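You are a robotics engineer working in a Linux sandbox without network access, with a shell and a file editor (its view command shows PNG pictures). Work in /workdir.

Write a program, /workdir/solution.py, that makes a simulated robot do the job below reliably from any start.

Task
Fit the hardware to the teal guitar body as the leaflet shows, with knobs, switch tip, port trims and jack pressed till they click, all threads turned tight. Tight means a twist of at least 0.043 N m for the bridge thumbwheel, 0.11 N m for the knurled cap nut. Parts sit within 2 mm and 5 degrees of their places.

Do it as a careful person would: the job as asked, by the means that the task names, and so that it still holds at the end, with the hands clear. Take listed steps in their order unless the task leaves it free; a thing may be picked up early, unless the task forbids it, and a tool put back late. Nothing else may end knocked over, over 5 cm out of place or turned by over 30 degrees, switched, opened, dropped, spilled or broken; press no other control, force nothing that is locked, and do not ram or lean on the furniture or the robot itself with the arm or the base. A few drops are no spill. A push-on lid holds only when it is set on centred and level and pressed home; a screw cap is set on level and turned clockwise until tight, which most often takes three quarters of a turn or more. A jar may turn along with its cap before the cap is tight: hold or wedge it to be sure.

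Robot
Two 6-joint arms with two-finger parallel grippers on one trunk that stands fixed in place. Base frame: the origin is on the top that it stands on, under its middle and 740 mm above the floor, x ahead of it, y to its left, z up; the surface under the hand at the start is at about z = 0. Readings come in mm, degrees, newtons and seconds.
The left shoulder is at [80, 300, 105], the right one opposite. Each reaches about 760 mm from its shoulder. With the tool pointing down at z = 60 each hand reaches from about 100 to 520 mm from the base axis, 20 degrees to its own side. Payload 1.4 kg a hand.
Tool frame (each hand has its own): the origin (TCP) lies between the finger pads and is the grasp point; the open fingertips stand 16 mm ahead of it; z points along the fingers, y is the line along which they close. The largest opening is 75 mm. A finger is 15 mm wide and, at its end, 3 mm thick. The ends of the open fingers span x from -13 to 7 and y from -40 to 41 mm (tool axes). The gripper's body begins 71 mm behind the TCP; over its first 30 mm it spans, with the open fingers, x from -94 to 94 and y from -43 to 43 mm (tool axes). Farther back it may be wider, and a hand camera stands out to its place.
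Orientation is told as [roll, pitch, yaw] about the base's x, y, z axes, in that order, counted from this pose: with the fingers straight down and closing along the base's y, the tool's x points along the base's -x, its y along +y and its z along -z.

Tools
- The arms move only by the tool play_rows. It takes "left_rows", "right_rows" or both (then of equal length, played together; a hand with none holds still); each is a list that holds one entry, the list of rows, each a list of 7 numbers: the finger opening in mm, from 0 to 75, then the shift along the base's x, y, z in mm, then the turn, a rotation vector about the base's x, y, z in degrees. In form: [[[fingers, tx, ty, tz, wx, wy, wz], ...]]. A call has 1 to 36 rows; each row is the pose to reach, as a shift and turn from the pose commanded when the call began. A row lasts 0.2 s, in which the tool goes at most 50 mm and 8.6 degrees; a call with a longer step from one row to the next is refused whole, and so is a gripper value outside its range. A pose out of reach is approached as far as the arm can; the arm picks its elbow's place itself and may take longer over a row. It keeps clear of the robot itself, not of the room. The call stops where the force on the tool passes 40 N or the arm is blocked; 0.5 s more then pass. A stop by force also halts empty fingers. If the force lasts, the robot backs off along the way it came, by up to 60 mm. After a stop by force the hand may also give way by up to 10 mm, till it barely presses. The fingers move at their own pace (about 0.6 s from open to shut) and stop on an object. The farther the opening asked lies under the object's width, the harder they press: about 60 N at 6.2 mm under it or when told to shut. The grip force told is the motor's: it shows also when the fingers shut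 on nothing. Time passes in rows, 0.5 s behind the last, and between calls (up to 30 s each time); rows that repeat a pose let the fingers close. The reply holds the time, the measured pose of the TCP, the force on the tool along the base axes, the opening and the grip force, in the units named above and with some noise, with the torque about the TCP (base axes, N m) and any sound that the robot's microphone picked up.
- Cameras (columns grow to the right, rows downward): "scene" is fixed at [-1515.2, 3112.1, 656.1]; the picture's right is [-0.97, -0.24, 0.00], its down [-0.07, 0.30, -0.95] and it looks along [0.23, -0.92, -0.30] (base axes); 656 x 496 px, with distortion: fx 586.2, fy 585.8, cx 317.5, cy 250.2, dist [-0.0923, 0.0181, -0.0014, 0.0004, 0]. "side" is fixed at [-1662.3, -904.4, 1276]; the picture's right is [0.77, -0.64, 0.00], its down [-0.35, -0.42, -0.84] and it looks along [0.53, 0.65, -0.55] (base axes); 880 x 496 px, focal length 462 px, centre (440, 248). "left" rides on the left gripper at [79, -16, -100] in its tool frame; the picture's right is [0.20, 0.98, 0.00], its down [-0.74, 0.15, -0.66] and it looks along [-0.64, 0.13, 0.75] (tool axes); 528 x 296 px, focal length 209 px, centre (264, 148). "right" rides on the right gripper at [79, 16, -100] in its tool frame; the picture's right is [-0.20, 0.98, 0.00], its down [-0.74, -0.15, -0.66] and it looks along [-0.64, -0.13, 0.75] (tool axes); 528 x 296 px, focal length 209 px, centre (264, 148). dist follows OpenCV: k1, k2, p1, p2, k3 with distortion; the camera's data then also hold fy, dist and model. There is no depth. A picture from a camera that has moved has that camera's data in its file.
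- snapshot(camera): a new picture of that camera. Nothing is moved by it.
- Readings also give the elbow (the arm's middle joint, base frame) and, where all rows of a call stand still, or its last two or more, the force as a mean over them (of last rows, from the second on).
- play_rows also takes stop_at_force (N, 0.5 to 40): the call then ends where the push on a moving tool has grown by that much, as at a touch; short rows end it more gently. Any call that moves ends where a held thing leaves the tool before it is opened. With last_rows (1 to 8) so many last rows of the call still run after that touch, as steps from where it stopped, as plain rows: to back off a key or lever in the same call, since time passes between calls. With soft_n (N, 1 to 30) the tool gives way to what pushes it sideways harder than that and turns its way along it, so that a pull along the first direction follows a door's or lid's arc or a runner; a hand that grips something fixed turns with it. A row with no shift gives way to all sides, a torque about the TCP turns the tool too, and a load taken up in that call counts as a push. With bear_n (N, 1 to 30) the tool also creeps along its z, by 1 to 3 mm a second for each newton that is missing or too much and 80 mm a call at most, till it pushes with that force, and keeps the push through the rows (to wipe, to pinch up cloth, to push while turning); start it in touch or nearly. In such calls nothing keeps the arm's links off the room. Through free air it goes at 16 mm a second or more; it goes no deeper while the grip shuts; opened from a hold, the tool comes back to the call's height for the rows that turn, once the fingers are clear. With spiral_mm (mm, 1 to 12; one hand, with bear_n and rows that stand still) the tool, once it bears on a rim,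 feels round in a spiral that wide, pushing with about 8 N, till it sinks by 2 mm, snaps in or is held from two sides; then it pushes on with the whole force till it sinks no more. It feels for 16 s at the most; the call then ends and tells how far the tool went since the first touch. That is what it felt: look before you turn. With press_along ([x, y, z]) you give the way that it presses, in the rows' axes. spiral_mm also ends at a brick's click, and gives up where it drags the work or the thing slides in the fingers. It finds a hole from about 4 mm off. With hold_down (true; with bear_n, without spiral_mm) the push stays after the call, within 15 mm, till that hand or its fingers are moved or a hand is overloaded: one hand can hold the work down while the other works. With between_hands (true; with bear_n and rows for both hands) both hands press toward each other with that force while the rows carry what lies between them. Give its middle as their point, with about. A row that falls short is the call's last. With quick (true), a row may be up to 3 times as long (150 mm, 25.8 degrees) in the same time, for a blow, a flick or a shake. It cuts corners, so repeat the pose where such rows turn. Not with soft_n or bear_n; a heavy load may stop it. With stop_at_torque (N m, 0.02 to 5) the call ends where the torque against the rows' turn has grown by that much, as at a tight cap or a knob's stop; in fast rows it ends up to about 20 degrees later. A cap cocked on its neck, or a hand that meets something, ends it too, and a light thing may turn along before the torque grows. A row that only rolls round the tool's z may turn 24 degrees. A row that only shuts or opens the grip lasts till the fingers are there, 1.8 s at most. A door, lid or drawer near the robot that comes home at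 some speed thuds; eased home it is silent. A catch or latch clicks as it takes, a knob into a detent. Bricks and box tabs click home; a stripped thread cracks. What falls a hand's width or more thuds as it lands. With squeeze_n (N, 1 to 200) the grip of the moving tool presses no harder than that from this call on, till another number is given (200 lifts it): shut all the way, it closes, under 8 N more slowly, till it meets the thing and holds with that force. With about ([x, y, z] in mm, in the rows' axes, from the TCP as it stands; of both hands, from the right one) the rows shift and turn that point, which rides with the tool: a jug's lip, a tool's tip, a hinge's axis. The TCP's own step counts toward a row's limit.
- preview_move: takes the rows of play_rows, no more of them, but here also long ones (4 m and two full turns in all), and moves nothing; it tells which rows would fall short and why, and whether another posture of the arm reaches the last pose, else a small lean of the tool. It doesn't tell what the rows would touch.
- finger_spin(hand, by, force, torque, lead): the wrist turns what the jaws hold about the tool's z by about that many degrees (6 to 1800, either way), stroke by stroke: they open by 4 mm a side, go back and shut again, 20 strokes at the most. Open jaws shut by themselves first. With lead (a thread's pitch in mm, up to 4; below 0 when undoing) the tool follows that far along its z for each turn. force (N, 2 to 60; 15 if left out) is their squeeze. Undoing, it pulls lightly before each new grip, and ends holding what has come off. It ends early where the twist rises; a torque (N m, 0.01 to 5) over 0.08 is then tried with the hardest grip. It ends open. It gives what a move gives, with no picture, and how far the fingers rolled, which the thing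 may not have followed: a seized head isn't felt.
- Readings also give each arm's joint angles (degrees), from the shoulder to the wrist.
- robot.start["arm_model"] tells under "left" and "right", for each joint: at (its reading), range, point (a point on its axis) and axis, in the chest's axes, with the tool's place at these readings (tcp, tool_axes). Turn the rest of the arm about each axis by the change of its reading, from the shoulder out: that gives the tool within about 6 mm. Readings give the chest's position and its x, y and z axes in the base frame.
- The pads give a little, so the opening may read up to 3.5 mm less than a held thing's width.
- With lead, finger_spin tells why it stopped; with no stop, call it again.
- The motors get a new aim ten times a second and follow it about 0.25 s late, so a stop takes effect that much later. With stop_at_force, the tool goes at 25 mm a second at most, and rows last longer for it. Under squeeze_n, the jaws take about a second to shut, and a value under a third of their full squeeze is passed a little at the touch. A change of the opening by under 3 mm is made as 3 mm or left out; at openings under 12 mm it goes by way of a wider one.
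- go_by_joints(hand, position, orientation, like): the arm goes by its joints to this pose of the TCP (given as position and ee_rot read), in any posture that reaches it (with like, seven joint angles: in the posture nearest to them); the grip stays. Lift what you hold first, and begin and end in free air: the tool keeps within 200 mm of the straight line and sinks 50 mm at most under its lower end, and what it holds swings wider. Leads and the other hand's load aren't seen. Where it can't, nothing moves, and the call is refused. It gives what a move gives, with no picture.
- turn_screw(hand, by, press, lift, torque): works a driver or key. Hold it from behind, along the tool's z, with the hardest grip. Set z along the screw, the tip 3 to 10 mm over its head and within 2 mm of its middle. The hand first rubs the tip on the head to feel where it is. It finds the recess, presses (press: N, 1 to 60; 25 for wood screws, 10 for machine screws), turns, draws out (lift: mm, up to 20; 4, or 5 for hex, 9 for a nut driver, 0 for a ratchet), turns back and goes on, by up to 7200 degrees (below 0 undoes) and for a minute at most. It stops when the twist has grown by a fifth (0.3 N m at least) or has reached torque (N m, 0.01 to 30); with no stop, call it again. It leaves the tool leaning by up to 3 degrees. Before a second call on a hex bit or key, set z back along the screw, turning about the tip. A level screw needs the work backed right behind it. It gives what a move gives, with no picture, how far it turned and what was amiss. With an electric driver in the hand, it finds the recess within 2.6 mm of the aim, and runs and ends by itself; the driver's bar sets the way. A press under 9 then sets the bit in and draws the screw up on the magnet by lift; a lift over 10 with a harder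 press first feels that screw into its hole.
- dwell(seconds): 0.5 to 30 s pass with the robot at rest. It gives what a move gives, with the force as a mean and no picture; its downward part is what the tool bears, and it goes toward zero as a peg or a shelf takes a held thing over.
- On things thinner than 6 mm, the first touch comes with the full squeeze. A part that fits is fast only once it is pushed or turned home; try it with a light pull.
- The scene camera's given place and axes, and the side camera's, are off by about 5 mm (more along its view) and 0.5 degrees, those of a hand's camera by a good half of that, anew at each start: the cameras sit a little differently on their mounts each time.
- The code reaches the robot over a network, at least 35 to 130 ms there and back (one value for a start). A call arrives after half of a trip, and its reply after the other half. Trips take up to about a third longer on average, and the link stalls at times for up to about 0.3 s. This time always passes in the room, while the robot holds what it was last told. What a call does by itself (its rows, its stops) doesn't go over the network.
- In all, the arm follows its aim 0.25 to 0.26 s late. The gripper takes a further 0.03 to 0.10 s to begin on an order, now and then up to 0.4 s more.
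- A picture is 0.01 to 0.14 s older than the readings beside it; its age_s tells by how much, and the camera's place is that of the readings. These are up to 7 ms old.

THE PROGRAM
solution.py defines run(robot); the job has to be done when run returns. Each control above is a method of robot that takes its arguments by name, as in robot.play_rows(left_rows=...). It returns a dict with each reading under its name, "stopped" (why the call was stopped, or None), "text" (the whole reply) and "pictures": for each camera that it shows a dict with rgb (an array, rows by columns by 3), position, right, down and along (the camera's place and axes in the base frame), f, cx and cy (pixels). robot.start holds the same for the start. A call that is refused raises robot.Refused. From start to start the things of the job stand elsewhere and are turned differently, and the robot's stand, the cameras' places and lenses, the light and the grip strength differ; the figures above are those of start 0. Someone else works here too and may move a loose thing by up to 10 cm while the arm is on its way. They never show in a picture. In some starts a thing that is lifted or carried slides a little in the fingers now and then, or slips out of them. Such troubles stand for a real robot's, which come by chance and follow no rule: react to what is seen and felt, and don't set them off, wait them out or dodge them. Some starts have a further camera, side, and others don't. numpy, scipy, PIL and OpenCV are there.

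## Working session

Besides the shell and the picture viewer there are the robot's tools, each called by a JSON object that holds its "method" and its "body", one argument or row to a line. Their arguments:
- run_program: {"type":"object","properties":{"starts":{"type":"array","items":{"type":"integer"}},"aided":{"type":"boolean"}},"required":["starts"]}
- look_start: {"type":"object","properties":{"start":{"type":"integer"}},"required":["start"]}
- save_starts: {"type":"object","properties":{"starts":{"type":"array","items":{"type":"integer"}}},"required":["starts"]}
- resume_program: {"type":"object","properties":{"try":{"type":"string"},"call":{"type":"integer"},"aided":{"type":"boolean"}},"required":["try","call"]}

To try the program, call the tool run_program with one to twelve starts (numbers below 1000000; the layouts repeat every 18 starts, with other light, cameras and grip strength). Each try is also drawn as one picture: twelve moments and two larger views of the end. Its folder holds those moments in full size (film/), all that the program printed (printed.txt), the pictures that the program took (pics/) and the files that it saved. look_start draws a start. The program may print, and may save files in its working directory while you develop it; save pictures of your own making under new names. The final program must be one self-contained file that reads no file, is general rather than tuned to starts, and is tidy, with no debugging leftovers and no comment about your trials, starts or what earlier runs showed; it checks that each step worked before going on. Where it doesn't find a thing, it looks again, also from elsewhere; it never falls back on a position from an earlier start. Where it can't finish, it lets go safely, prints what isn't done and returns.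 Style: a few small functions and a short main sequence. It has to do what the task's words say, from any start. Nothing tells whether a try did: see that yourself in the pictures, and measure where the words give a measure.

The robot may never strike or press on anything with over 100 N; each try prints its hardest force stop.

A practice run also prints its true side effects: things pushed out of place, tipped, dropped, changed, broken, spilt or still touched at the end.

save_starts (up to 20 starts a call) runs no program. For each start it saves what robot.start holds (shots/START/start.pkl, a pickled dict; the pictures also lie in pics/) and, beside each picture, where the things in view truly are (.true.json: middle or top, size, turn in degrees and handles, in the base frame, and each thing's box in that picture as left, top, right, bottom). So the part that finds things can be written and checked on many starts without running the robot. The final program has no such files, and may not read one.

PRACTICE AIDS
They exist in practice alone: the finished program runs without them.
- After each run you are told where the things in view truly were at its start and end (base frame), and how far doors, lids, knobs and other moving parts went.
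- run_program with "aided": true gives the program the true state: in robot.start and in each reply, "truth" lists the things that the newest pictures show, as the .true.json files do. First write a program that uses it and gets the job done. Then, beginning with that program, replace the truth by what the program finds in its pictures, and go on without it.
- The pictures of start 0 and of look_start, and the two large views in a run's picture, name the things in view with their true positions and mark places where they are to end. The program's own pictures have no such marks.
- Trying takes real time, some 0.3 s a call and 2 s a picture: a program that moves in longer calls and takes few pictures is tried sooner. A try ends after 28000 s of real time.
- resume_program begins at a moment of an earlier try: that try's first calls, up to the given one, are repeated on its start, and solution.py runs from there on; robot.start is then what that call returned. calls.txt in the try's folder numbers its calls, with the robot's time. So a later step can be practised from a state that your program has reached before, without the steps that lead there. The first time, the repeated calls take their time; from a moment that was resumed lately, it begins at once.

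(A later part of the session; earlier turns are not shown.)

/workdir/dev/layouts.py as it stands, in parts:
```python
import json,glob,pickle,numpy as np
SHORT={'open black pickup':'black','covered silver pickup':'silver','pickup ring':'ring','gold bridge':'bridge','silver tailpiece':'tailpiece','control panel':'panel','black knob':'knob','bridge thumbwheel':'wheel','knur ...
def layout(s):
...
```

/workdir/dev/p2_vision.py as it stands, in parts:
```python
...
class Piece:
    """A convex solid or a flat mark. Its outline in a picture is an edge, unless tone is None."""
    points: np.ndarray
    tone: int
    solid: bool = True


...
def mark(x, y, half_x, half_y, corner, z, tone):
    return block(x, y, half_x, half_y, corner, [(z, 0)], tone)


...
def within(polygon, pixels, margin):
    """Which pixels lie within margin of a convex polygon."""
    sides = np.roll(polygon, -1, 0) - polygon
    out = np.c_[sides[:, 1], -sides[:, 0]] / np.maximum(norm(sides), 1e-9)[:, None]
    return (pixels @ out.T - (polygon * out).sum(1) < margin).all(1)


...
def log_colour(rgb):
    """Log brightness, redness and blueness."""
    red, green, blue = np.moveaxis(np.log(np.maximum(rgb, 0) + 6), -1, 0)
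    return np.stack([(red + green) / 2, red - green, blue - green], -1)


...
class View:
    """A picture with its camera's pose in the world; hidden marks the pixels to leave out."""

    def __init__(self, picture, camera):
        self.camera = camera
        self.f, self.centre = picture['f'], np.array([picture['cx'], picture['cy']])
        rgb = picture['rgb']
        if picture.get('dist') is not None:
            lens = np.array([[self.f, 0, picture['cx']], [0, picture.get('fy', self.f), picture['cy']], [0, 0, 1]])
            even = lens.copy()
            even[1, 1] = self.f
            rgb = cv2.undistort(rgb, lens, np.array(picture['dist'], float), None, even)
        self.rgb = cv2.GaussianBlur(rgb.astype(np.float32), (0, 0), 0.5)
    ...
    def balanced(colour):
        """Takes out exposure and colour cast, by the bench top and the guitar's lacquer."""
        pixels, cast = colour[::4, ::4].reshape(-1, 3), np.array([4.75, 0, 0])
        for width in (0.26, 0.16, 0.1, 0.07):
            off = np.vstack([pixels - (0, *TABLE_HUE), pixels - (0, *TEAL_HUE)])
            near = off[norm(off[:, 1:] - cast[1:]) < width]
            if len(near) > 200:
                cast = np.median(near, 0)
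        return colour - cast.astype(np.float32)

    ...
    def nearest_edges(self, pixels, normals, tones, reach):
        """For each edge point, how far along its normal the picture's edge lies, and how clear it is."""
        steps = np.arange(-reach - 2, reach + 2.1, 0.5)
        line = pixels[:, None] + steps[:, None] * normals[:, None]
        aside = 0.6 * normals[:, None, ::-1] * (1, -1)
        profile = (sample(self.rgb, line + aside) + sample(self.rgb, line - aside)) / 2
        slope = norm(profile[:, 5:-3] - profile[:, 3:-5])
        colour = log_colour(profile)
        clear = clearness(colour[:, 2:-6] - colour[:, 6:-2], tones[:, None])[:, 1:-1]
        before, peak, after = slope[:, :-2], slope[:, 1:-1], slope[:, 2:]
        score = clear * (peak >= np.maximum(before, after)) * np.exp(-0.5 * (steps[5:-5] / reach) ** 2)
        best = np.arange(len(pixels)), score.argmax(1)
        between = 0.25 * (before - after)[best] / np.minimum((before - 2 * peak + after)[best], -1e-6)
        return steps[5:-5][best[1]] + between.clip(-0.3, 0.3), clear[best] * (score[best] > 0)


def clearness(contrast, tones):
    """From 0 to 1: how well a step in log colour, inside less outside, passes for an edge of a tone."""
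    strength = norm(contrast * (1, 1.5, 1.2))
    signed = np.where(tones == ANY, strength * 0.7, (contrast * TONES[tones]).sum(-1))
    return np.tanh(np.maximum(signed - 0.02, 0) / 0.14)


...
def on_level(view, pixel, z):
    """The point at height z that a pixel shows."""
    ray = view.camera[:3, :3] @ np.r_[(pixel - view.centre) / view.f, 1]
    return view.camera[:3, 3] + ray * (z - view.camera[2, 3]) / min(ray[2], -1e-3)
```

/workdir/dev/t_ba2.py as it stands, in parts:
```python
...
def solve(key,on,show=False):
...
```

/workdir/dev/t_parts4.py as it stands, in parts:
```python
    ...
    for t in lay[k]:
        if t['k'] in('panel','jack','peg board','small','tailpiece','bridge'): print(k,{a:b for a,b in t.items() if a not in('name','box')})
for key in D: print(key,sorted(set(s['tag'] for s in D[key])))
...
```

View /workdir/tmp/a.png

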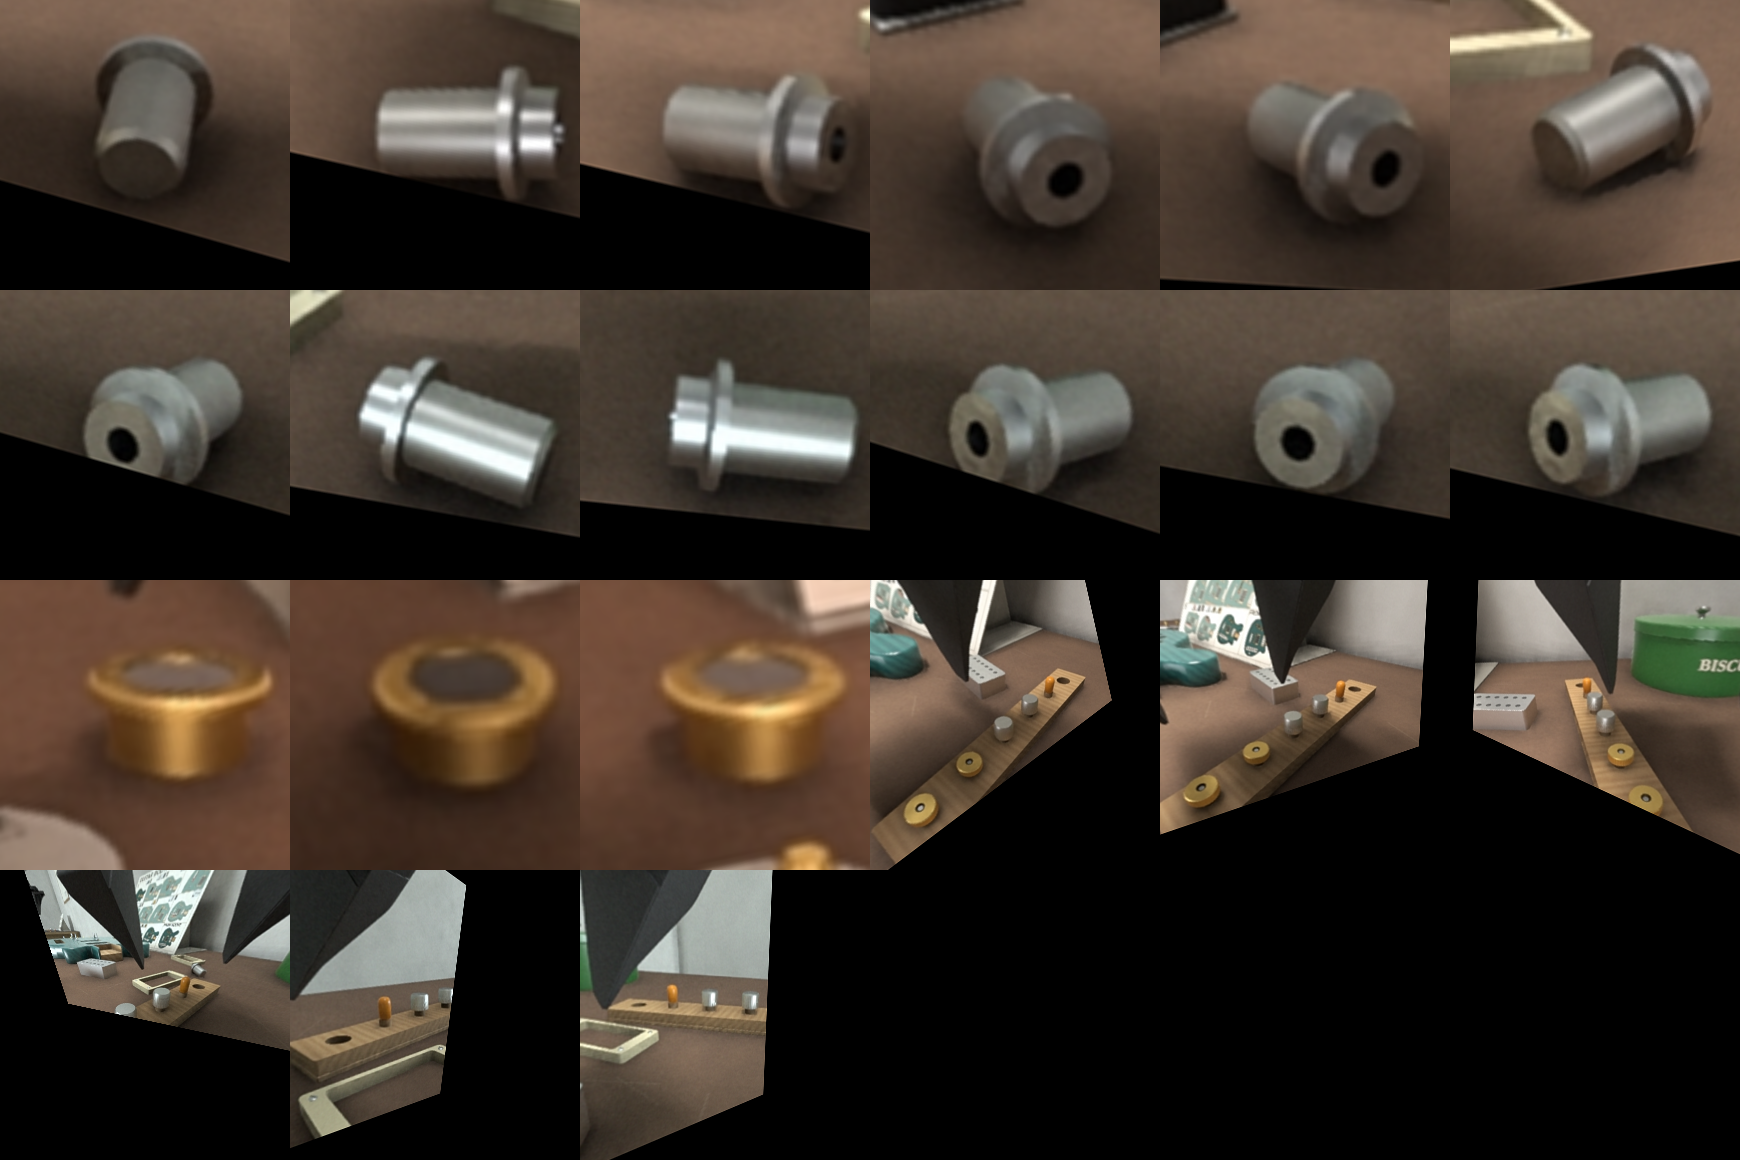

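```bash
mkdir -p /workdir/src && cd /workdir/src && cat > p1_geo.py <<'EOF'
"""Fits the hardware to the teal guitar body, in the order of the leaflet.

Lengths are in mm, angles in degrees, poses are 4 x 4 matrices. The world frame is the base frame,
pinned to the guitar body where that is first seen. Only the hand cameras are used.
"""
import copy
from dataclasses import dataclass, field

import cv2
import numpy as np
from numpy.linalg import inv
from scipy.spatial.transform import Rotation


class Trouble(Exception):
    """A step did not work."""


# ------------------------------------------------------------------------------------ poses

def pose(shift=(0, 0, 0), turn=(0, 0, 0)):
    """The pose of a shift and a rotation vector."""
    T = np.eye(4)
    T[:3, :3] = cv2.Rodrigues(np.radians(np.asarray(turn, float)))[0]
    T[:3, 3] = shift
    return T


def flat(x=0, y=0, z=0, yaw=0):
    return pose((x, y, z), (0, 0, yaw))


def twist(T):
    """Shift and rotation vector of a pose."""
    return np.concatenate([T[..., :3, 3], Rotation.from_matrix(T[..., :3, :3]).as_rotvec(degrees=True)], -1)


def adjoint(T):
    """The matrix that takes small twists from a pose's own axes to those that it is given in."""
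    A = np.zeros(T.shape[:-2] + (6, 6))
    A[..., :3, :3] = A[..., 3:, 3:] = T[..., :3, :3]
    A[..., :3, 3:] = np.radians(np.cross(T[..., :3, 3:], T[..., :3, :3], axis=-2))
    return A


def carry(T, points):
    """Points moved by a pose, or by each of a row of poses."""
    return np.asarray(points, float) @ T[..., :3, :3].swapaxes(-1, -2) + (T[:, None] if T.ndim > 2 else T)[..., :3, 3]


def step_to(A, B):
    """Shift and turn from pose A to pose B, in the axes that both are given in."""
    return np.r_[B[:3, 3] - A[:3, 3], twist(B @ inv(A))[3:]]


def stepped(T, step):
    out = pose(turn=step[3:]) @ T
    out[:3, 3] = T[:3, 3] + step[:3]
    return out


def yaw_of(T):
    return np.degrees(np.arctan2(T[1, 0], T[0, 0]))


def tilt_of(T):
    return np.degrees(np.arccos(np.clip(T[..., 2, 2], -1, 1)))


def norm(v):
    return np.linalg.norm(v, axis=-1)


def ramp(value, zero, one):
    return np.clip((value - zero) / (one - zero), 0, 1)


def grid(*axes):
    return np.stack(np.meshgrid(*axes, indexing='ij'), -1).reshape(-1, len(axes))


# ------------------------------------------------------------------------------------ kinematics

DOWN = pose(turn=(0, 180, 0))
SHOULDERS = {'left': flat(60, 300, 105), 'right': flat(60, -300, 105)}
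LOWEST = np.array([-148, -88, 22, -88, -88, -118])
HIGHEST = np.array([148, 118, 175, 88, 88, 118])
LINKS = ((0, 0, 0), (20, 0, 0), (0, 0, 264), (245, 0, 60), (0, 0, -74), (0, 0, 0))
AXES = np.eye(3)[[2, 1, 1, 1, 0, 2]]
UPRIGHT = np.array([0, 0, 90, 90, 0, 0])
WRIST_TO_TOOL = flat(-44, 0, -166.3) @ DOWN


def chain(joints):
    """Poses of the six links and of the tool, seen from the shoulder, for rows of joint angles."""
    angles = np.radians(np.atleast_2d(joints) - UPRIGHT)
    frames, T = [], np.eye(4)
    for link, axis, angle in zip(LINKS, AXES, angles.T[:, :, None, None]):
        cross = np.cross(np.eye(3), axis)
        joint = np.tile(pose(link), (len(angle), 1, 1))
        joint[:, :3, :3] += np.sin(angle) * cross + (1 - np.cos(angle)) * cross @ cross
        T = T @ joint
        frames.append(T)
    return frames + [T @ WRIST_TO_TOOL]


def solve_joints(tools):
    """Joint angles for tool poses seen from the shoulder; where the arm is too short, it is stretched."""
    x, y, z, _ = np.moveaxis(tools @ inv(WRIST_TO_TOOL), (-2, -1), (0, 1))
    swing = np.arctan2(y[3], x[3])
    x, y = x * np.cos(swing) + y * np.sin(swing), y * np.cos(swing) - x * np.sin(swing)
    pitch = np.arctan2(x[2], z[2])
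    out, up = x[3] + 74 * np.sin(pitch) - 20, z[3] + 74 * np.cos(pitch)
    upper, fore = 264, np.hypot(245, 60)
    bend = np.arccos(np.clip((out ** 2 + up ** 2 - upper ** 2 - fore ** 2) / (2 * upper * fore), -1, 1))
    shoulder = np.arctan2(out, up) - np.arctan2(fore * np.sin(bend), upper + fore * np.cos(bend))
    elbow = bend + np.arctan2(60, 245)
    return np.degrees(np.stack([swing, shoulder, elbow, pitch + np.pi - shoulder - elbow,
                                -np.arcsin(np.clip(y[2], -1, 1)), np.arctan2(y[0], y[1])], -1))


def room_in(joints):
    """How far the joints are from their nearest limit."""
    return np.minimum(joints - LOWEST, HIGHEST - joints).min(-1)


def aimed(place, heading, tilt, bank=0):
    """The tool at a place, leaning by tilt toward heading, where its camera then looks too."""
    return flat(*place, heading) @ pose(turn=(0, -tilt, 0)) @ pose(turn=(bank, 0, 0)) @ DOWN
EOF
cat > p2_shapes.py <<'EOF'


# ------------------------------------------------------------------------------------ shapes

# An edge's tone: how its inside differs from its outside in log brightness, redness and blueness.
ANY, LIGHT, DARK, GOLD, WARM, COOL = range(6)
TONES = np.array([(0, 0, 0), (1, -0.5, 0.5), (-1, -1, 1), (0, 0.3, -0.7), (0, 0.7, 0), (0.3, -1, 1)])


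@dataclass
class Piece:
    """A convex solid or a flat mark. Its outline in a picture is an edge, unless tone is None."""
    points: np.ndarray
    tone: int
    solid: bool = True


def block(x, y, half_x, half_y, corner, profile, tone):
    """A box with round corners; profile lists heights, or (height, inset) pairs."""
    rings, arc = [], np.linspace(0, 90, 4 if corner < 4 else 8)
    angles = np.radians(np.concatenate([arc + 90 * k for k in range(4)]))
    signs = np.repeat([(1, 1), (-1, 1), (-1, -1), (1, -1)], len(arc), axis=0)
    for level in profile:
        z, inset = level if isinstance(level, tuple) else (level, 0)
        ring = ((x, y) + signs * (half_x - corner, half_y - corner)
                + (corner - inset) * np.c_[np.cos(angles), np.sin(angles)])
        rings.append(np.c_[ring, np.full(len(ring), z)])
    return Piece(np.vstack(rings), tone, len(profile) > 1)


def drum(x, y, radius, profile, tone):
    return block(x, y, radius, radius, radius, profile, tone)


def poles(tone):
    return [drum(x, y, 2.5, [22.3], tone) for x, y in grid([-9.5, 9.5], np.arange(-2.5, 3) * 10.1)]


def trim(radius):
    return [drum(0, 0, radius, [12, 13.5, (15, 1.5)], GOLD), drum(0, 0, radius - 3.4, [(0, 1), 1.5, 12], GOLD),
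            drum(0, 0, radius - 5.6, [15], DARK)]


def sunk(shape, level):
    """What shows of a shape that is sunk into a surface at this height."""
    return [Piece(np.maximum(piece.points, (-999, -999, level)), piece.tone, piece.solid)
            for piece in shape if piece.points[:, 2].max() > level]


@dataclass
class Grip:
    """Where the fingertips go on a part at rest, and how wide it is there; heading 0 closes along y."""
    point: tuple
    heading: float
    width: float
    cost: float = 0


@dataclass(eq=False)
class Kind:
    """A sort of thing. It looks the same in so many turns about its z axis."""
    name: str
    shape: list
    turns: int
    grips: list = field(default_factory=list)

    def __post_init__(self):
        self.points = np.vstack([piece.points for piece in self.shape])
        self.height, self.radius = self.points[:, 2].max(), norm(self.points[:, :2]).max()


ROUND = 24
BODY_TOP = 39
CAVITIES = [(0, 0), (0, -84)]
SLOT, JACK_HOLE = (-95.1, 48), (-137.1, 63)
LARGE_PORT, SMALL_PORTS = (108.1, 26), [(116.1, 65.1), (93.1, -18)]
POSTS, STUDS = [(37, 45), (-37, 45)], [(42, 100), (-42, 100)]
SHAFTS, LEVER = [(0, y) for y in (63, 32, 1, -30)], (0, -61)
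OUTLINE = np.array([(129, -182), (110, -195), (-31, -183), (-98, -137), (-151, 6), (-160, 47), (-160, 74),
                    (-153, 103), (-138, 130), (-116, 151), (-92, 163), (-56, 171), (38, 172), (114, 154),
                    (140, 138), (157, 119), (172, 85), (173, 45), (135, -167)])

BODY = Kind('guitar body', [
    *[block(*at, 35.7, 20, 3, [0], WARM) for at in CAVITIES], block(*SLOT, 12.8, 75.6, 5, [0], WARM),
    *[drum(*at, 12.3, [0], WARM) for at in SMALL_PORTS], drum(*LARGE_PORT, 16.3, [0], WARM),
    drum(*JACK_HOLE, 7.6, [0], ANY),
    *[drum(*at, 6.1, [0, 2.2], WARM) for at in POSTS], *[drum(*at, 2.1, [2.2, 19], None) for at in POSTS],
    *[drum(*at, 7.1, [0, 3.3], WARM) for at in STUDS], *[drum(*at, 3, [3.3, 19], None) for at in STUDS],
    Piece(np.array([(*at, z) for at in OUTLINE for z in (-BODY_TOP, -0.1)]), None)], 1)
BOARD = Kind('peg board', [block(0, 0, 20, 125, 1, [0, 14], GOLD), drum(0, 100, 7.5, [14], DARK)], 1)
PICKUP_GRIPS = [Grip((0, 0, 14), 90, 38), Grip((0, 0, 14), 0, 70, 60)]
BLACK = Kind('black pickup', [block(0, 0, 18.8, 34.8, 6, [1, 22], DARK), *poles(LIGHT)], 2, PICKUP_GRIPS)
SILVER = Kind('silver pickup', [block(0, 0, 19, 35, 4.5, [0, 22], COOL), block(0, 0, 18.7, 34.7, 4.5, [22], LIGHT),
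                                *poles(DARK)], 2, PICKUP_GRIPS)
RING = Kind('pickup ring', [block(0, 0, 23, 45.5, 3, [0, 8], LIGHT), block(0, 0, 19.6, 35.6, 2, [8], DARK)], 2,
            [Grip((0, 0, 2), 90, 46)])
TAILPIECE = Kind('tailpiece', [block(0, 0, 9, 51, 9, [0, 8.5], COOL), block(0, 0, 7.8, 30.5, 1.5, [8.5, 10.5, (12, 1.4)], COOL),
                               *[drum(0, y, 3, [8.5], DARK) for y in (42, -42)]], 2, [Grip((0, 0, 2), 90, 18)])
BRIDGE = Kind('bridge', [block(0, 0, 6.5, 43.5, 6.5, [0, 8], GOLD), block(0, 0, 3, 29, 1, [8, 12], None),
                         *[drum(0, y, 2.4, [8], DARK) for y in (37, -37)]], 2, [Grip((0, 0, 2), 90, 13)])
PANEL = Kind('control panel', [
    block(0, 0, 17.5, 88, 17.5, [19, 20.5], COOL), block(0, 0, 11, 73, 5, [0, 19], None),
    *[drum(*at, 3, [22.5, 33.5, (35, 1.5)], GOLD) for at in SHAFTS], *[drum(*at, 6, [20.5, 22.5], DARK) for at in SHAFTS],
    drum(*LEVER, 7.5, [20.5, 22.5], DARK), drum(*LEVER, 3.4, [22.5, 28], ANY), drum(*LEVER, 1.7, [28, 37], None)], 1,
    [Grip((*SHAFTS[2], 24), heading, 6) for heading in range(0, 360, 30)])
KNOB = Kind('knob', [drum(0, 0, 9.5, [0, 16, (18, 1.2)], DARK)], ROUND, [Grip((0, 0, 6), 0, 19)])
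NUT = Kind('cap nut', [drum(0, 0, 8, [0, 12.5, (14, 1)], COOL), drum(0, 0, 7, [14], ANY)], ROUND, [Grip((0, 0, 4), 0, 16)])
WHEEL = Kind('thumbwheel', [drum(0, 0, 9, [0, 6], GOLD), drum(0, 0, 2.7, [6], DARK), drum(0, 0, 8.7, [6], ANY)], ROUND,
             [Grip((0, 0, 1), 0, 18)])
TIP = Kind('switch tip', [drum(0, 0, 4.9, [(0, 0.5), 10, (13.5, 0.3), (16, 2), (17, 3.5)], GOLD)], ROUND,
           [Grip((0, 0, 4), 0, 10)])
JACK = Kind('jack', [drum(0, 0, 7.5, [(0, 0.8), 1.5, 21.2], COOL), drum(0, 0, 11, [21.2, 23.5], COOL),
                     drum(0, 0, 7.6, [23.5, 29.5], COOL), drum(0, 0, 3, [29.5], DARK)], ROUND, [Grip((0, 0, 18), 0, 22)])
LARGE_TRIM = Kind('large port trim', trim(19.5), ROUND, [Grip((0, 0, 9), 0, 39)])
SMALL_TRIM = Kind('small port trim', trim(15.5), ROUND, [Grip((0, 0, 9), 0, 31)])
PEGS = [(kind, flat(0, y, 20)) for kind, y in zip((WHEEL, WHEEL, NUT, NUT, TIP), range(-100, 100, 40))]
STOCK = {BOARD: 1, BLACK: 1, SILVER: 1, RING: 2, TAILPIECE: 1, BRIDGE: 1, PANEL: 1, KNOB: 4, JACK: 1,
         LARGE_TRIM: 1, SMALL_TRIM: 2}


@dataclass(eq=False)
class Rest:
    """A way in which a kind of thing lies on the bench, with the grips that it then offers."""
    kind: Kind
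    pose: np.ndarray
    turns: int
    grips: list


UPRIGHTS = {kind: Rest(kind, np.eye(4), kind.turns, kind.grips) for kind in (*STOCK, NUT, WHEEL, TIP)}
LYING_JACK = Rest(JACK, flat(z=9.6) @ pose(turn=(0, 80, 0)) @ flat(z=-15), 1,
                  [Grip((7.2, 0, 5.5), heading, 22) for heading in (0, 180)])
RESTS = [*UPRIGHTS.values(), LYING_JACK]

# A finger in sections: z, least and greatest x, and its inner and outer face.
FINGER = np.array([(14.3, -6.3, 5.9, 0, 3), (-11.2, -27.4, 5.8, 0.3, 7.3), (-55, -69.6, 5.8, 3.5, 22)])
FINGERTIP = 16


def hand_shape(gap):
    """The fingers and the palm, as the hand's camera sees them."""
    rings = [grid(section[1:3], gap / 2 + section[3:], section[:1]) for section in FINGER]
    return [*[Piece(np.vstack(rings[k:k + 2]) * (1, side, 1), DARK) for side in (1, -1) for k in (0, 1)],
            Piece(grid([-94, 9], [-50, 50], [-71, -59]), None)]


def finger_points(gap):
    """Points all over the fingers."""
    points = []
    for z in (FINGERTIP, 12, 7, 1, -6, -15, -27, -41, -55):
        _, least, most, inner, outer = (np.interp(-z, -FINGER[:, 0], column) for column in FINGER.T)
        points.append(grid(np.linspace(least, most, 6), gap / 2 + np.array([inner, outer]), [z]))
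    return np.vstack([np.vstack(points) * (1, side, 1) for side in (1, -1)])


def palm_points(side):
    """Points all over the gripper's body and its camera, which sits to one side."""
    across = side + np.linspace(-22, 22, 4)
    return np.vstack([grid(np.linspace(-94, 10, 7), np.linspace(-45, 45, 7), [-65, -100]),
                      grid([30, 55], across, [-100]), grid([80, 98], across, [-86]), grid([113], across, [-103, -125]),
                      grid([-80, -44, -8], [-35, 0, 35], [-130, -165, -200])])
EOF
cat > p3_vision.py <<'EOF'


# ------------------------------------------------------------------------------------ pictures

BENCH_HUE, TEAL_HUE = np.array([0.22, -0.19]), np.array([-0.48, -0.04])


def log_colour(rgb):
    """Log brightness, redness and blueness."""
    red, green, blue = np.moveaxis(np.log(np.maximum(rgb, 0) + 6), -1, 0)
    return np.stack([(red + green) / 2, red - green, blue - green], -1)


def balanced(colour):
    """Takes out exposure and colour cast, by the bench top and the guitar's lacquer."""
    pixels, cast = colour[::4, ::4].reshape(-1, 3), np.array([4.75, 0, 0])
    off = np.vstack([pixels - (0, *BENCH_HUE), pixels - (0, *TEAL_HUE)])
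    for width in (0.26, 0.16, 0.1, 0.07):
        near = off[norm(off[:, 1:] - cast[1:]) < width]
        if len(near) > 200:
            cast = np.median(near, 0)
    return colour - cast.astype(np.float32)


def sample(image, pixels):
    pixels = (pixels - 0.5).astype(np.float32)
    return cv2.remap(image, pixels[..., 0], pixels[..., 1], cv2.INTER_LINEAR, borderMode=cv2.BORDER_REPLICATE)


def hull_of(pixels):
    return cv2.convexHull(pixels.astype(np.float32))[:, 0]


def within(polygon, pixels, margin):
    """Which pixels lie within margin of a convex polygon."""
    sides = np.roll(polygon, -1, 0) - polygon
    out = np.c_[sides[:, 1], -sides[:, 0]] / np.maximum(norm(sides), 1e-9)[:, None]
    return (pixels @ out.T - (polygon * out).sum(1) < margin).all(1)


def paint(image, pixels, value, margin=0):
    """Fills the convex hull of pixels, and a margin around it."""
    hull = ((hull_of(pixels.clip(-9000, 9000)) - 0.5) * 8).astype(np.int32)
    cv2.fillConvexPoly(image, hull, value, shift=3)
    if margin:
        cv2.polylines(image, [hull], True, value, 2 * margin - 1, shift=3)


def clearness(contrast, tones):
    """From 0 to 1: how well a step in log colour, inside less outside, passes for an edge of a tone."""
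    strength = norm(contrast * (1, 1.5, 1.2))
    signed = np.where(tones == ANY, strength * 0.7, (contrast * TONES[tones]).sum(-1))
    return np.tanh(np.maximum(signed - 0.02, 0) / 0.14)


class View:
    """A picture with its camera's pose in the world; hidden marks the pixels to leave out.

    Its methods take models: lists of (shape, pose) pairs, the upper ones first.
    """

    def __init__(self, picture, camera):
        self.camera = camera
        self.f, self.centre = picture['f'], np.array([picture['cx'], picture['cy']])
        rgb = picture['rgb']
        if picture.get('dist') is not None:
            lens, even = (np.array([[self.f, 0, picture['cx']], [0, fy, picture['cy']], [0, 0, 1]])
                          for fy in (picture.get('fy', self.f), self.f))
            rgb = cv2.undistort(rgb, lens, np.array(picture['dist'], float), None, even)
        self.rgb = cv2.GaussianBlur(rgb.astype(np.float32), (0, 0), 0.5)
        self.size = np.array(rgb.shape[1::-1])
        self.hidden = np.zeros(rgb.shape[:2], np.uint8)
        self.colour = balanced(log_colour(self.rgb))

    def project(self, points):
        local = carry(inv(self.camera), points)
        return self.centre + self.f * local[..., :2] / np.maximum(local[..., 2:], 5)

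    def depth(self, points):
        return carry(inv(self.camera), points)[..., 2]

    def on_level(self, pixel, z):
        """The point at height z that a pixel shows."""
        ray = self.camera[:3, :3] @ np.r_[(pixel - self.centre) / self.f, 1]
        return self.camera[:3, 3] + ray * (z - self.camera[2, 3]) / min(ray[2], -1e-3)

    def at(self, image, pixels):
        column, row = np.moveaxis(np.clip(pixels, 0, self.size - 1).astype(int), -1, 0)
        return image[row, column]

    def shows(self, pixels, border=3):
        return ((pixels > border) & (pixels < self.size - border)).all(-1) & (self.at(self.hidden, pixels) == 0)

    def shadow(self, model, margin):
        """The pixels that the solids of a model cover."""
        mask = np.zeros_like(self.hidden)
        for shape, T in model:
            for points in (carry(T, piece.points) for piece in shape if piece.solid):
                if self.depth(points).max() > 5:
                    paint(mask, self.project(points), 1, margin)
        return mask

    def behind(self, model, margin=2):
        """A copy of this view that leaves out what a model covers."""
        other = copy.copy(self)
        other.hidden = self.hidden | self.shadow(model, margin)
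        return other

    def bare(self):
        """The pixels that show the bench top."""
        colour = cv2.GaussianBlur(self.colour, (0, 0), 0.6)
        hue_off = norm(colour[..., 1:] - BENCH_HUE)
        return (hue_off < 0.15) & (colour[..., 0] > -1.2) & (colour[..., 0] < 0.6)

    def teal(self):
        return norm(self.colour[..., 1:] - TEAL_HUE) < 0.25

    def edges(self, model, spacing=1.6):
        """Points along the visible edges of a model: places, pixels, outward normals and tones."""
        found, nearer = [np.zeros((0, 8))], []
        for shape, T in model:
            eye = carry(inv(T), self.camera[:3, 3])
            for piece in sorted(shape, key=lambda p: (abs(eye[2] - p.points[:, 2].mean()), p.solid)):
                points = carry(T, piece.points)
                if not (piece.solid or eye[2] > piece.points[0, 2]) or self.depth(points).min() < 10:
                    continue
                pixels = self.project(points)
                order = cv2.convexHull(pixels.astype(np.float32), returnPoints=False).ravel()
                box = pixels.min(0), pixels.max(0)
                if len(order) < 3 or (box[0] > self.size).any() or (box[1] < 0).any():
                    continue
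                if piece.tone is not None:
                    rows = self.along(points[order], pixels[order], spacing, piece.tone)
                    for hull, least, most in nearer:
                        if (least < box[1]).all() and (most > box[0]).all():
                            rows = rows[~within(hull, rows[:, 3:5], 1.0)]
                    found.append(rows)
                if piece.solid:
                    nearer.append((pixels[order], *box))
        rows = np.vstack(found)
        rows = rows[self.shows(rows[:, 3:5])]
        return rows[:, :3], rows[:, 3:5], rows[:, 5:7], rows[:, 7].astype(int)

    def along(self, points, pixels, spacing, tone):
        sides = np.roll(pixels, -1, 0) - pixels
        ends = np.r_[0, np.cumsum(norm(sides))]
        at = np.linspace(0, ends[-1], int(np.clip(ends[-1] / spacing, 4, 300)), endpoint=False)
        side = np.searchsorted(ends, at, 'right').clip(1, len(sides)) - 1
        length = np.maximum(norm(sides)[side], 1e-9)[:, None]
        places = points[side] + (np.roll(points, -1, 0) - points)[side] * (at - ends[side])[:, None] / length
        return np.c_[places, self.project(places), sides[side, ::-1] * (1, -1) / length, np.full(len(at), tone)]

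    def nearest_edges(self, pixels, normals, tones, reach):
        """For each edge point, how far along its normal the picture's edge lies, and how clear it is."""
        steps = np.arange(-reach - 2, reach + 2.1, 0.5)
        line = pixels[:, None] + steps[:, None] * normals[:, None]
        aside = 0.6 * normals[:, None, ::-1] * (1, -1)
        profile = (sample(self.rgb, line + aside) + sample(self.rgb, line - aside)) / 2
        slope = norm(profile[:, 5:-3] - profile[:, 3:-5])
        colour = log_colour(profile)
        clear = clearness(colour[:, 2:-6] - colour[:, 6:-2], tones[:, None])[:, 1:-1]
        before, peak, after = slope[:, :-2], slope[:, 1:-1], slope[:, 2:]
        score = clear * (peak >= np.maximum(before, after)) * np.exp(-0.5 * (steps[5:-5] / reach) ** 2)
        best = np.arange(len(pixels)), score.argmax(1)
        between = 0.25 * (before - after)[best] / np.minimum((before - 2 * peak + after)[best], -1e-6)
        return steps[5:-5][best[1]] + between.clip(-0.3, 0.3), clear[best] * (score[best] > 0)


def moved(move, model):
    return [(shape, move @ T) for shape, T in model]


@dataclass
class Match:
    """move brings a model to where a picture shows it; support is the share of its edges found.

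    certainty is the inverse covariance of the camera's pose against the model, in the camera's axes.
    """
    move: np.ndarray
    support: float = 0.0
    count: int = 0
    certainty: np.ndarray = None


def fit(view, model, frame, spread, reaches=(4, 2.5, 1.5, 1.5), start=np.eye(4)):
    """Fits a model to a picture by its edges, beginning with the move start.

    spread tells how far it may lie off, as shifts along and turns about the axes of frame.
    """
    state, prior = np.r_[twist(inv(frame) @ start @ frame), 0], np.diag(1 / np.r_[spread, 0.15] ** 2)
    for reach in reaches:
        now = frame @ pose(state[:3], state[3:6])
        places, pixels, normals, tones = view.edges(moved(now @ inv(frame), model))
        if len(places) < 8:
            return Match(np.eye(4))
        offsets, clear = view.nearest_edges(pixels, normals, tones, reach)
        local = carry(inv(view.camera), places)
        pull = np.c_[normals, -(normals * local[:, :2]).sum(1) / local[:, 2]] * view.f / local[:, 2:]
        pull = pull @ view.camera[:3, :3].T
        slopes = np.c_[pull @ frame[:3, :3], np.radians(np.cross(places - now[:3, 3], pull) @ frame[:3, :3]),
                       np.ones(len(pull))]
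        change = np.zeros(7)
        for width in (reach / 2, reach / 3, reach / 4, reach / 4):
            misses = offsets - state[6] - slopes @ change
            weights = 3 * clear / (1 + (misses / width) ** 2) ** 2
            hold = slopes.T @ (slopes * weights[:, None])
            change += np.linalg.solve(hold + prior, slopes.T @ (weights * misses) - prior @ (state + change))
        state += change
    certainty = hold[:6, :6] - np.outer(hold[6, :6], hold[6, :6]) / (hold[6, 6] + prior[6, 6])
    lever = adjoint(inv(pose(now[:3, 3] - frame[:3, 3]) @ frame) @ view.camera)
    return Match(frame @ pose(state[:3], state[3:6]) @ inv(frame), np.mean(clear * (abs(misses) < 0.8)), len(places),
                 lever.T @ certainty @ lever)


def slide(view, model, pivot, reach):
    """Slides a model over the picture by up to reach pixels; gives the level move that fits best."""
    _, pixels, normals, tones = view.edges(model, spacing=2.5)
    if len(pixels) < 8:
        return np.eye(4)
    pick = slice(None, None, len(pixels) // 120 + 1)
    shifts = grid(*[np.linspace(-reach, reach, min(2 * reach + 1, 31))] * 2)
    at, out = pixels[pick] + shifts[:, None], 1.1 * normals[pick]
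    clear = clearness(sample(view.colour, at - out) - sample(view.colour, at + out), tones[pick])
    scores = (clear * view.shows(at)).mean(1) * (1 - 0.1 * (norm(shifts) / reach) ** 2)
    pixel = np.median(pixels, 0)
    return pose(view.on_level(pixel + shifts[scores.argmax()], pivot[2]) - view.on_level(pixel, pivot[2]))
EOF
cat > p4_gauge.py <<'EOF'


# ------------------------------------------------------------------------------------ calibration

def gravity_torques(joints):
    """Roughly what the arm's own weight puts on each joint, in N m."""
    frames = chain(joints)
    torques = np.zeros((len(frames[0]), 6))
    for link, mass, centre in ((2, 1.5, (140, 0, 50)), (3, 0.9, (0, 0, -50)), (5, 0.7, (-10, 0, -85))):
        place = frames[link][:, :3] @ np.r_[centre, 1]
        for joint in range(link + 1):
            moment = np.cross(place - frames[joint][:, :3, 3], (0, 0, -0.00981 * mass))
            torques[:, joint] += (moment * (frames[joint][:, :3, :3] @ AXES[joint])).sum(1)
    return torques


def bend_causes(joints, ways):
    """What a joint's error goes with: nothing, its load, the load's sign, its last way and its angle."""
    load, angle = gravity_torques(joints), np.radians(joints - (0, 20, 90, 50, 0, 0))
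    return np.stack(np.broadcast_arrays(1, load, np.tanh(load / 0.2), ways, np.sin(angle), np.cos(angle) - 1), 1)


class Gauge:
    """Tells where an arm's tool and camera truly are at given joint readings.

    Six rows of its state weigh the causes of the joints' errors; the last two hold the errors of
    the shoulder's and of the camera's pose.
    """
    USUAL = np.array([[0] * 6, [0, 0.03, 0.07, 0.05, 0, 0], [0, 0.1, 0, 0.1, 0.15, 0],
                      [-0.07, -0.02, 0, 0, -0.04, -0.04], [0] * 6, [0] * 6, [0, 0, 0, 0, -0.4, 0], [0] * 6])
    SPREAD = np.array([[1, 1.5, 2, 3, 2.5, 3.5], [0.01, 0.04, 0.07, 0.1, 0.4, 0.4], [0.01, 0.1, 0.05, 0.12, 0.15, 0.3],
                       [0.04, 0.03, 0.02, 0.02, 0.05, 0.04], [0.3] * 6, [0.3] * 6,
                       [12, 12, 8, 0.3, 0.4, 0.3], [2, 2, 5, 0.3, 0.3, 0.3]])
    NOISE = np.diag(np.repeat([0.3, 0.08], 3) ** 2)

    def __init__(self, shoulder, mount):
        self.shoulder, self.given_mount = shoulder, mount
        self.state, self.doubt = self.USUAL.copy(), np.diag(self.SPREAD.ravel() ** 2)
        self.sightings, self.finger_sightings = [], []

    @property
    def base(self):
        return self.shoulder @ pose(*self.state[6].reshape(2, 3))

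    @property
    def mount(self):
        return self.given_mount @ pose(*self.state[7].reshape(2, 3))

    def bends(self, joints, ways):
        return (bend_causes(joints, ways) * self.state[:6]).sum(1)

    def frames(self, joints, ways=0):
        return self.base @ np.array(chain(joints + self.bends(joints, ways)))

    def joints_for(self, tools, ways=0):
        """The readings at which the tool truly has these poses."""
        true = np.atleast_2d(solve_joints(inv(self.base) @ tools))
        return true - self.bends(true - self.bends(true - self.state[0], ways), ways)

    def cameras(self, joints, ways):
        """The camera's poses at rows of readings, and how they move with the state."""
        frames = self.frames(joints, ways)
        cameras = frames[-1] @ self.mount
        swings = np.einsum('jnab,jb->naj', adjoint(inv(cameras) @ frames[:6])[..., 3:], AXES)
        bends = swings[:, :, None] * bend_causes(joints, ways)[:, None]
        return cameras, np.concatenate([bends.reshape(-1, 6, 36), adjoint(inv(cameras) @ self.base),
                                        np.tile(np.eye(6), (len(cameras), 1, 1))], 2)

    def camera_doubt(self, joints):
        """How far the camera may be from where it is reckoned, as shifts and turns in its own axes."""
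        slopes = self.cameras(joints, 0)[1][0]
        return np.sqrt(np.diag(slopes @ self.doubt @ slopes.T + self.NOISE))

    def weight(self, match):
        """The square root of a match's certainty, less what the arm cannot repeat."""
        weight = match.certainty @ inv(np.eye(6) + self.NOISE @ match.certainty)
        values, vectors = np.linalg.eigh((weight + weight.T) / 2)
        return (vectors * np.sqrt(values.clip(0))).T


class Place:
    """The level pose of something that lies still; pictures refine its position and yaw."""

    def __init__(self, level, spread=(20, 20, 0.15, 10)):
        self.first, self.spread, self.state = level, np.array(spread), np.zeros(4)

    @property
    def pose(self):
        return self.first @ flat(*self.state)


def adjust(gauges, rounds=2):
    """Fits the gauges and the places to all sightings."""
    places = list(dict.fromkeys(sighting[0] for gauge in gauges for sighting in gauge.sightings))
    spread = np.concatenate([gauge.SPREAD.ravel() for gauge in gauges] + [place.spread for place in places])
    starts = {place: 48 * len(gauges) + 4 * k for k, place in enumerate(places)}
    for _ in range(rounds):
        state = np.concatenate([(gauge.state - gauge.USUAL).ravel() for gauge in gauges] + [p.state for p in places])
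        hold, pull = np.diag(spread ** -2), state / spread ** 2
        for k, gauge in enumerate(gauges):
            for columns, slopes, misses in equations(gauge, 48 * k, starts):
                trust = 1 / (1 + misses @ misses / 12)
                hold[np.ix_(columns, columns)] += trust * slopes.T @ slopes
                pull[columns] += trust * slopes.T @ misses
        doubt = inv(hold)
        change = -doubt @ pull
        for k, gauge in enumerate(gauges):
            own = slice(48 * k, 48 * k + 48)
            gauge.state, gauge.doubt = gauge.state + change[own].reshape(8, 6), doubt[own, own]
        for place, start in starts.items():
            place.state = place.state + change[start:start + 4]


def equations(gauge, first, starts):
    """For each sighting by an arm: the columns that it bears on, its slopes and its misses."""
    for mount, weight in gauge.finger_sightings:
        yield first + np.arange(42, 48), weight, weight @ twist(inv(mount) @ gauge.mount)
    if gauge.sightings:
        places, *rest = zip(*gauge.sightings)
        joints, ways, seen, weights = map(np.array, rest)
        cameras, slopes = gauge.cameras(joints, ways)
        poses = np.array([place.pose for place in places])
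        slopes = weights @ np.concatenate([slopes, -adjoint(inv(cameras) @ poses)[..., [0, 1, 2, 5]]], 2)
        for place, weight, slope, miss in zip(places, weights, slopes, twist(inv(poses @ seen) @ cameras)):
            yield np.r_[first + np.arange(48), starts[place] + np.arange(4)], slope, weight @ miss
EOF
cd /workdir && python3 - <<'EOF'
import pickle,glob
for f in sorted(glob.glob('runs/00[3-8]*/log.pkl')):
    L=pickle.load(open(f,'rb'))
    seen=set()
    for n,k,r in L:
        key=(n,str(r.get('stopped'))[:25])
        if key not in seen and (n=='preview_move' or r.get('stopped')):
            seen.add(key); print(f[5:17],n,{a:(b if not a.endswith('rows') else '..') for a,b in k.items()},'|',r.get('stopped'),'|',r['text'][:330].replace('\n',' / '))
print(L[1][2].keys()); print(L[1][2]['text'][-400:]); print({k:v for k,v in L[0][2]['pictures']['left'].items() if k!='rgb'})
EOF
```

```text
Traceback (most recent call last):
  File "<stdin>", line 5, in <module>
ValueError: too many values to unpack (expected 3)
```

```bash
cd /workdir && python3 - <<'EOF'
import pickle,glob
for f in sorted(glob.glob('runs/00[3-8]*/log.pkl')):
    L=pickle.load(open(f,'rb'))
    seen=set()
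    for e in L:
        if len(e)!=3: 
            continue
        n,k,r=e
        key=(n,str(r.get('stopped'))[:25])
        if key not in seen and (n=='preview_move' or r.get('stopped')):
            seen.add(key); print(f[5:17],n,{a:(b if not a.endswith('rows') else '..') for a,b in k.items()},'|',r.get('stopped'),'|',r['text'][:330].replace('\n',' / '))
print(L[1][2].keys()); print(L[1][2]['text'][-400:]); print({k:v for k,v in L[0][2]['pictures']['left'].items() if k!='rgb'})
EOF
cat runs/003_start0/printed.txt | cut -c1-400 | head -30; ls -la --time-style=full-iso runs/006_start2/pics | head -5;  cat runs/006_start2/pics/004_*.json
```

```text
007_start2/l play_rows {'left_rows': '..', 'stop_at_force': 3} | stopped in row 17 (left hand): the force on the tool changed by as much as was asked; the commanded pose now lies on the row's line, as far along as the tool got | time: 77.8 / left_position: [309.1, 310.2, 15.8] / left_ee_rot: [0.1, -0.2, -0.1] / left_ft_force: [-0.6, -0.5, 0.9] / left_moment: [-0.01, -0.05, 0.01] / left_finger_gap: 0.0 / left_grasp_force: 42.8 / left_joint angles: [-1.9, 9.9, 0.0, 119.5, 50.5, 90.1, -2.0] / left_elbow: [124.9, 302.0, 365.1] / right_position: [544.9, -308.1, 81.3] / right_ee
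007_start2/l play_rows {'left_rows': '..', 'stop_at_force': 8} | stopped in row 14 (left hand): the force on the tool changed by as much as was asked; the commanded pose now lies on the row's line, as far along as the tool got | time: 101.0 / left_position: [310.2, 311.2, 15.8] / left_ee_rot: [0.1, -0.1, 0.1] / left_ft_force: [0.9, -0.2, 2.3] / left_moment: [0.05, -0.01, 0.01] / left_finger_gap: 0.0 / left_grasp_force: 42.3 / left_joint angles: [-2.2, 10.2, 0.0, 119.2, 50.6, 90.1, -2.0] / left_elbow: [126.9, 302.0, 365.0] / right_position: [544.9, -308.1, 81.3] / right_ee_
007_start20/ play_rows {'left_rows': '..', 'stop_at_force': 3} | stopped in row 17 (left hand): the force on the tool changed by as much as was asked; the commanded pose now lies on the row's line, as far along as the tool got | time: 74.1 / left_position: [309.4, 310.2, 16.0] / left_ee_rot: [0.0, 0.0, 0.0] / left_ft_force: [1.0, -0.4, 1.7] / left_moment: [0.02, 0.06, 0.03] / left_finger_gap: 0.0 / left_grasp_force: 42.5 / left_joint angles: [-2.0, 10.0, 0.0, 119.3, 50.7, 90.0, -2.0] / left_elbow: [125.9, 302.0, 364.9] / right_position: [543.9, -307.3, 79.3] / right_ee_rot
007_start20/ play_rows {'left_rows': '..', 'stop_at_force': 8} | stopped in row 13 (left hand): the force on the tool changed by as much as was asked; the commanded pose now lies on the row's line, as far along as the tool got | time: 96.5 / left_position: [309.1, 309.9, 16.0] / left_ee_rot: [0.0, 0.0, -0.1] / left_ft_force: [1.6, 0.5, 1.8] / left_moment: [0.02, -0.01, 0.01] / left_finger_gap: 0.0 / left_grasp_force: 43.2 / left_joint angles: [-1.9, 10.0, 0.0, 119.3, 50.7, 90.0, -2.0] / left_elbow: [126.1, 302.0, 364.9] / right_position: [543.9, -307.2, 79.3] / right_ee_ro
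dict_keys(['stopped', 'text', 'time', 'left_position', 'left_ee_rot', 'left_ft_force', 'left_mean force', 'left_moment', 'left_finger_gap', 'left_grasp_force', 'left_joint angles', 'left_elbow', 'right_position', 'right_ee_rot', 'right_ft_force', 'right_mean force', 'right_moment', 'right_finger_gap', 'right_grasp_force', 'right_joint angles', 'right_elbow', "left joints allow a turn about the tool's z of", 'chest position', 'chest axes', 'pictures'])
t_force: [-0.1, 0.5, 0.0]
right_mean force: [0.28, -0.25, 0.05]
right_moment: [0.01, 0.02, 0.02]
right_finger_gap: 74.9
right_grasp_force: 0.1
right_joint angles: [0.3, 25.2, 0.0, 72.6, 82.6, 89.8, 0.4]
right_elbow: [193.0, -299.0, 343.9]
left joints allow a turn about the tool's z of: [120.0, -120.0]
chest position: [0.0, 0.1, 104.8]
chest axes: [[1.0, 0.0, 0.0], [0.0, 1.0, 0.0], [0.0, 0.0, 1.0]]
{'position': array([320.8, 280.7, 225.4]), 'right': array([-0.2036,  0.979 , -0.0026]), 'down': array([0.7362, 0.1549, 0.6588]), 'along': array([ 0.6454,  0.1323, -0.7523]), 'f': 208.7, 'cx': 264.0, 'cy': 148.0, 'age_s': 0.026}
['stopped', 'text', 'time', 'left_position', 'left_ee_rot', 'left_ft_force', 'left_moment', 'left_finger_gap', 'left_grasp_force', 'left_joint angles', 'left_elbow', 'right_position', 'right_ee_rot', 'right_ft_force', 'right_moment', 'right_finger_gap', 'right_grasp_force', 'right_joint angles', 'right_elbow', 'chest position', 'chest axes', 'truth', 'pictures', 'arm_model'] ['Refused', '__class__
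PREVIEW right hand would fall short: row 1, 2, 3 (row 1: joint 4 at its end (1 is at the shoulder); short by 11.0 mm and 0.0 degrees; no clear posture reaches the last pose from here; it does with the tool turned by [21.0, -21.0, 0.0] degrees about the base axes)
[ 400. -298.  230.] [0, 0, 0] [] time: 0.9
left_position: [396.7, 298.0, 131.7]
left_ee_rot: [-0.1, 0.3, 0.1]
left_ft_force: [0.4, 0.0, 1.3]
left_moment: [-0.01, -0.01, 0.03]
left_finger_gap: 74.9
left_grasp_force: 0.1
left_joint angles: [0.3, 24.9, 0.0, 72.6, 82.7, 89.9, 0.4]
left_elbow: [190.9, 299.0, 343.9]
right_position: [398.5, -297.4, 154.3]
right_ee_rot: [0.2, -0.4, -0.1]
right_ft_force: [4.2, 0.5, 1.7]
right_moment: [-0.02, 0.05, -0.02]
right_finger_gap: 74.9
right_grasp_force: 0.1
right_joint angles: [0.3, 25.6, 0.0, 66.3, 87.7, 89.8, 0.4]
right_elbow: [193.9, -299.0, 343.0]
right hand out of reach, approached as far as the arm can: row 1 (row 1: joint 4 at its end (1 is at the shoulder); short by 10.0 mm and 0.0 degrees)
right joints allow a turn about the tool's z of: [120.0, -120.0]
chest position: [0.1, 0.0, 105.0]
chest axes: [[1.0, 0.0, 0.0], [0.0, 1.0, 0.0], [0.0, 0.0, 1.0]]
PREVIEW right hand would fall short: row 1, 2, 3, 4, 5 (row 1: joint 4 at its end (1 is at the shoulder); short by 10.0 mm and 0.0 degrees; no clear posture reaches the last pose from here; it does with the tool turned by [11.0, -11.0, 0.0] degrees about the base axes)
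[ 400. -100.  250.] [0, 0, 0] [] time: 1.7
left_position: [396.7, 297.9, 131.7]
left_ee_rot: [-0.1, 0.3, 0.1]
left_ft_force: [0.0, -0.6, 0.0]
left_moment: [0.01, -0.02, 0.01]
left_finger_gap: 74.9
total 20364
drwxr-xr-x 2 agent agent   4096 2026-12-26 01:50:32.565070436 +0000 .
drwxr-xr-x 4 agent agent   4096 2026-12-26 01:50:51.763415386 +0000 ..
-rw-r--r-- 1 agent agent    195 1970-01-01 00:00:00.000000000 +0000 000_left.json
-rw-r--r-- 1 agent agent 232187 1970-01-01 00:00:00.000000000 +0000 000_left.pngcat: 'runs/006_start2/pics/004_*.json': No such file or directory
```

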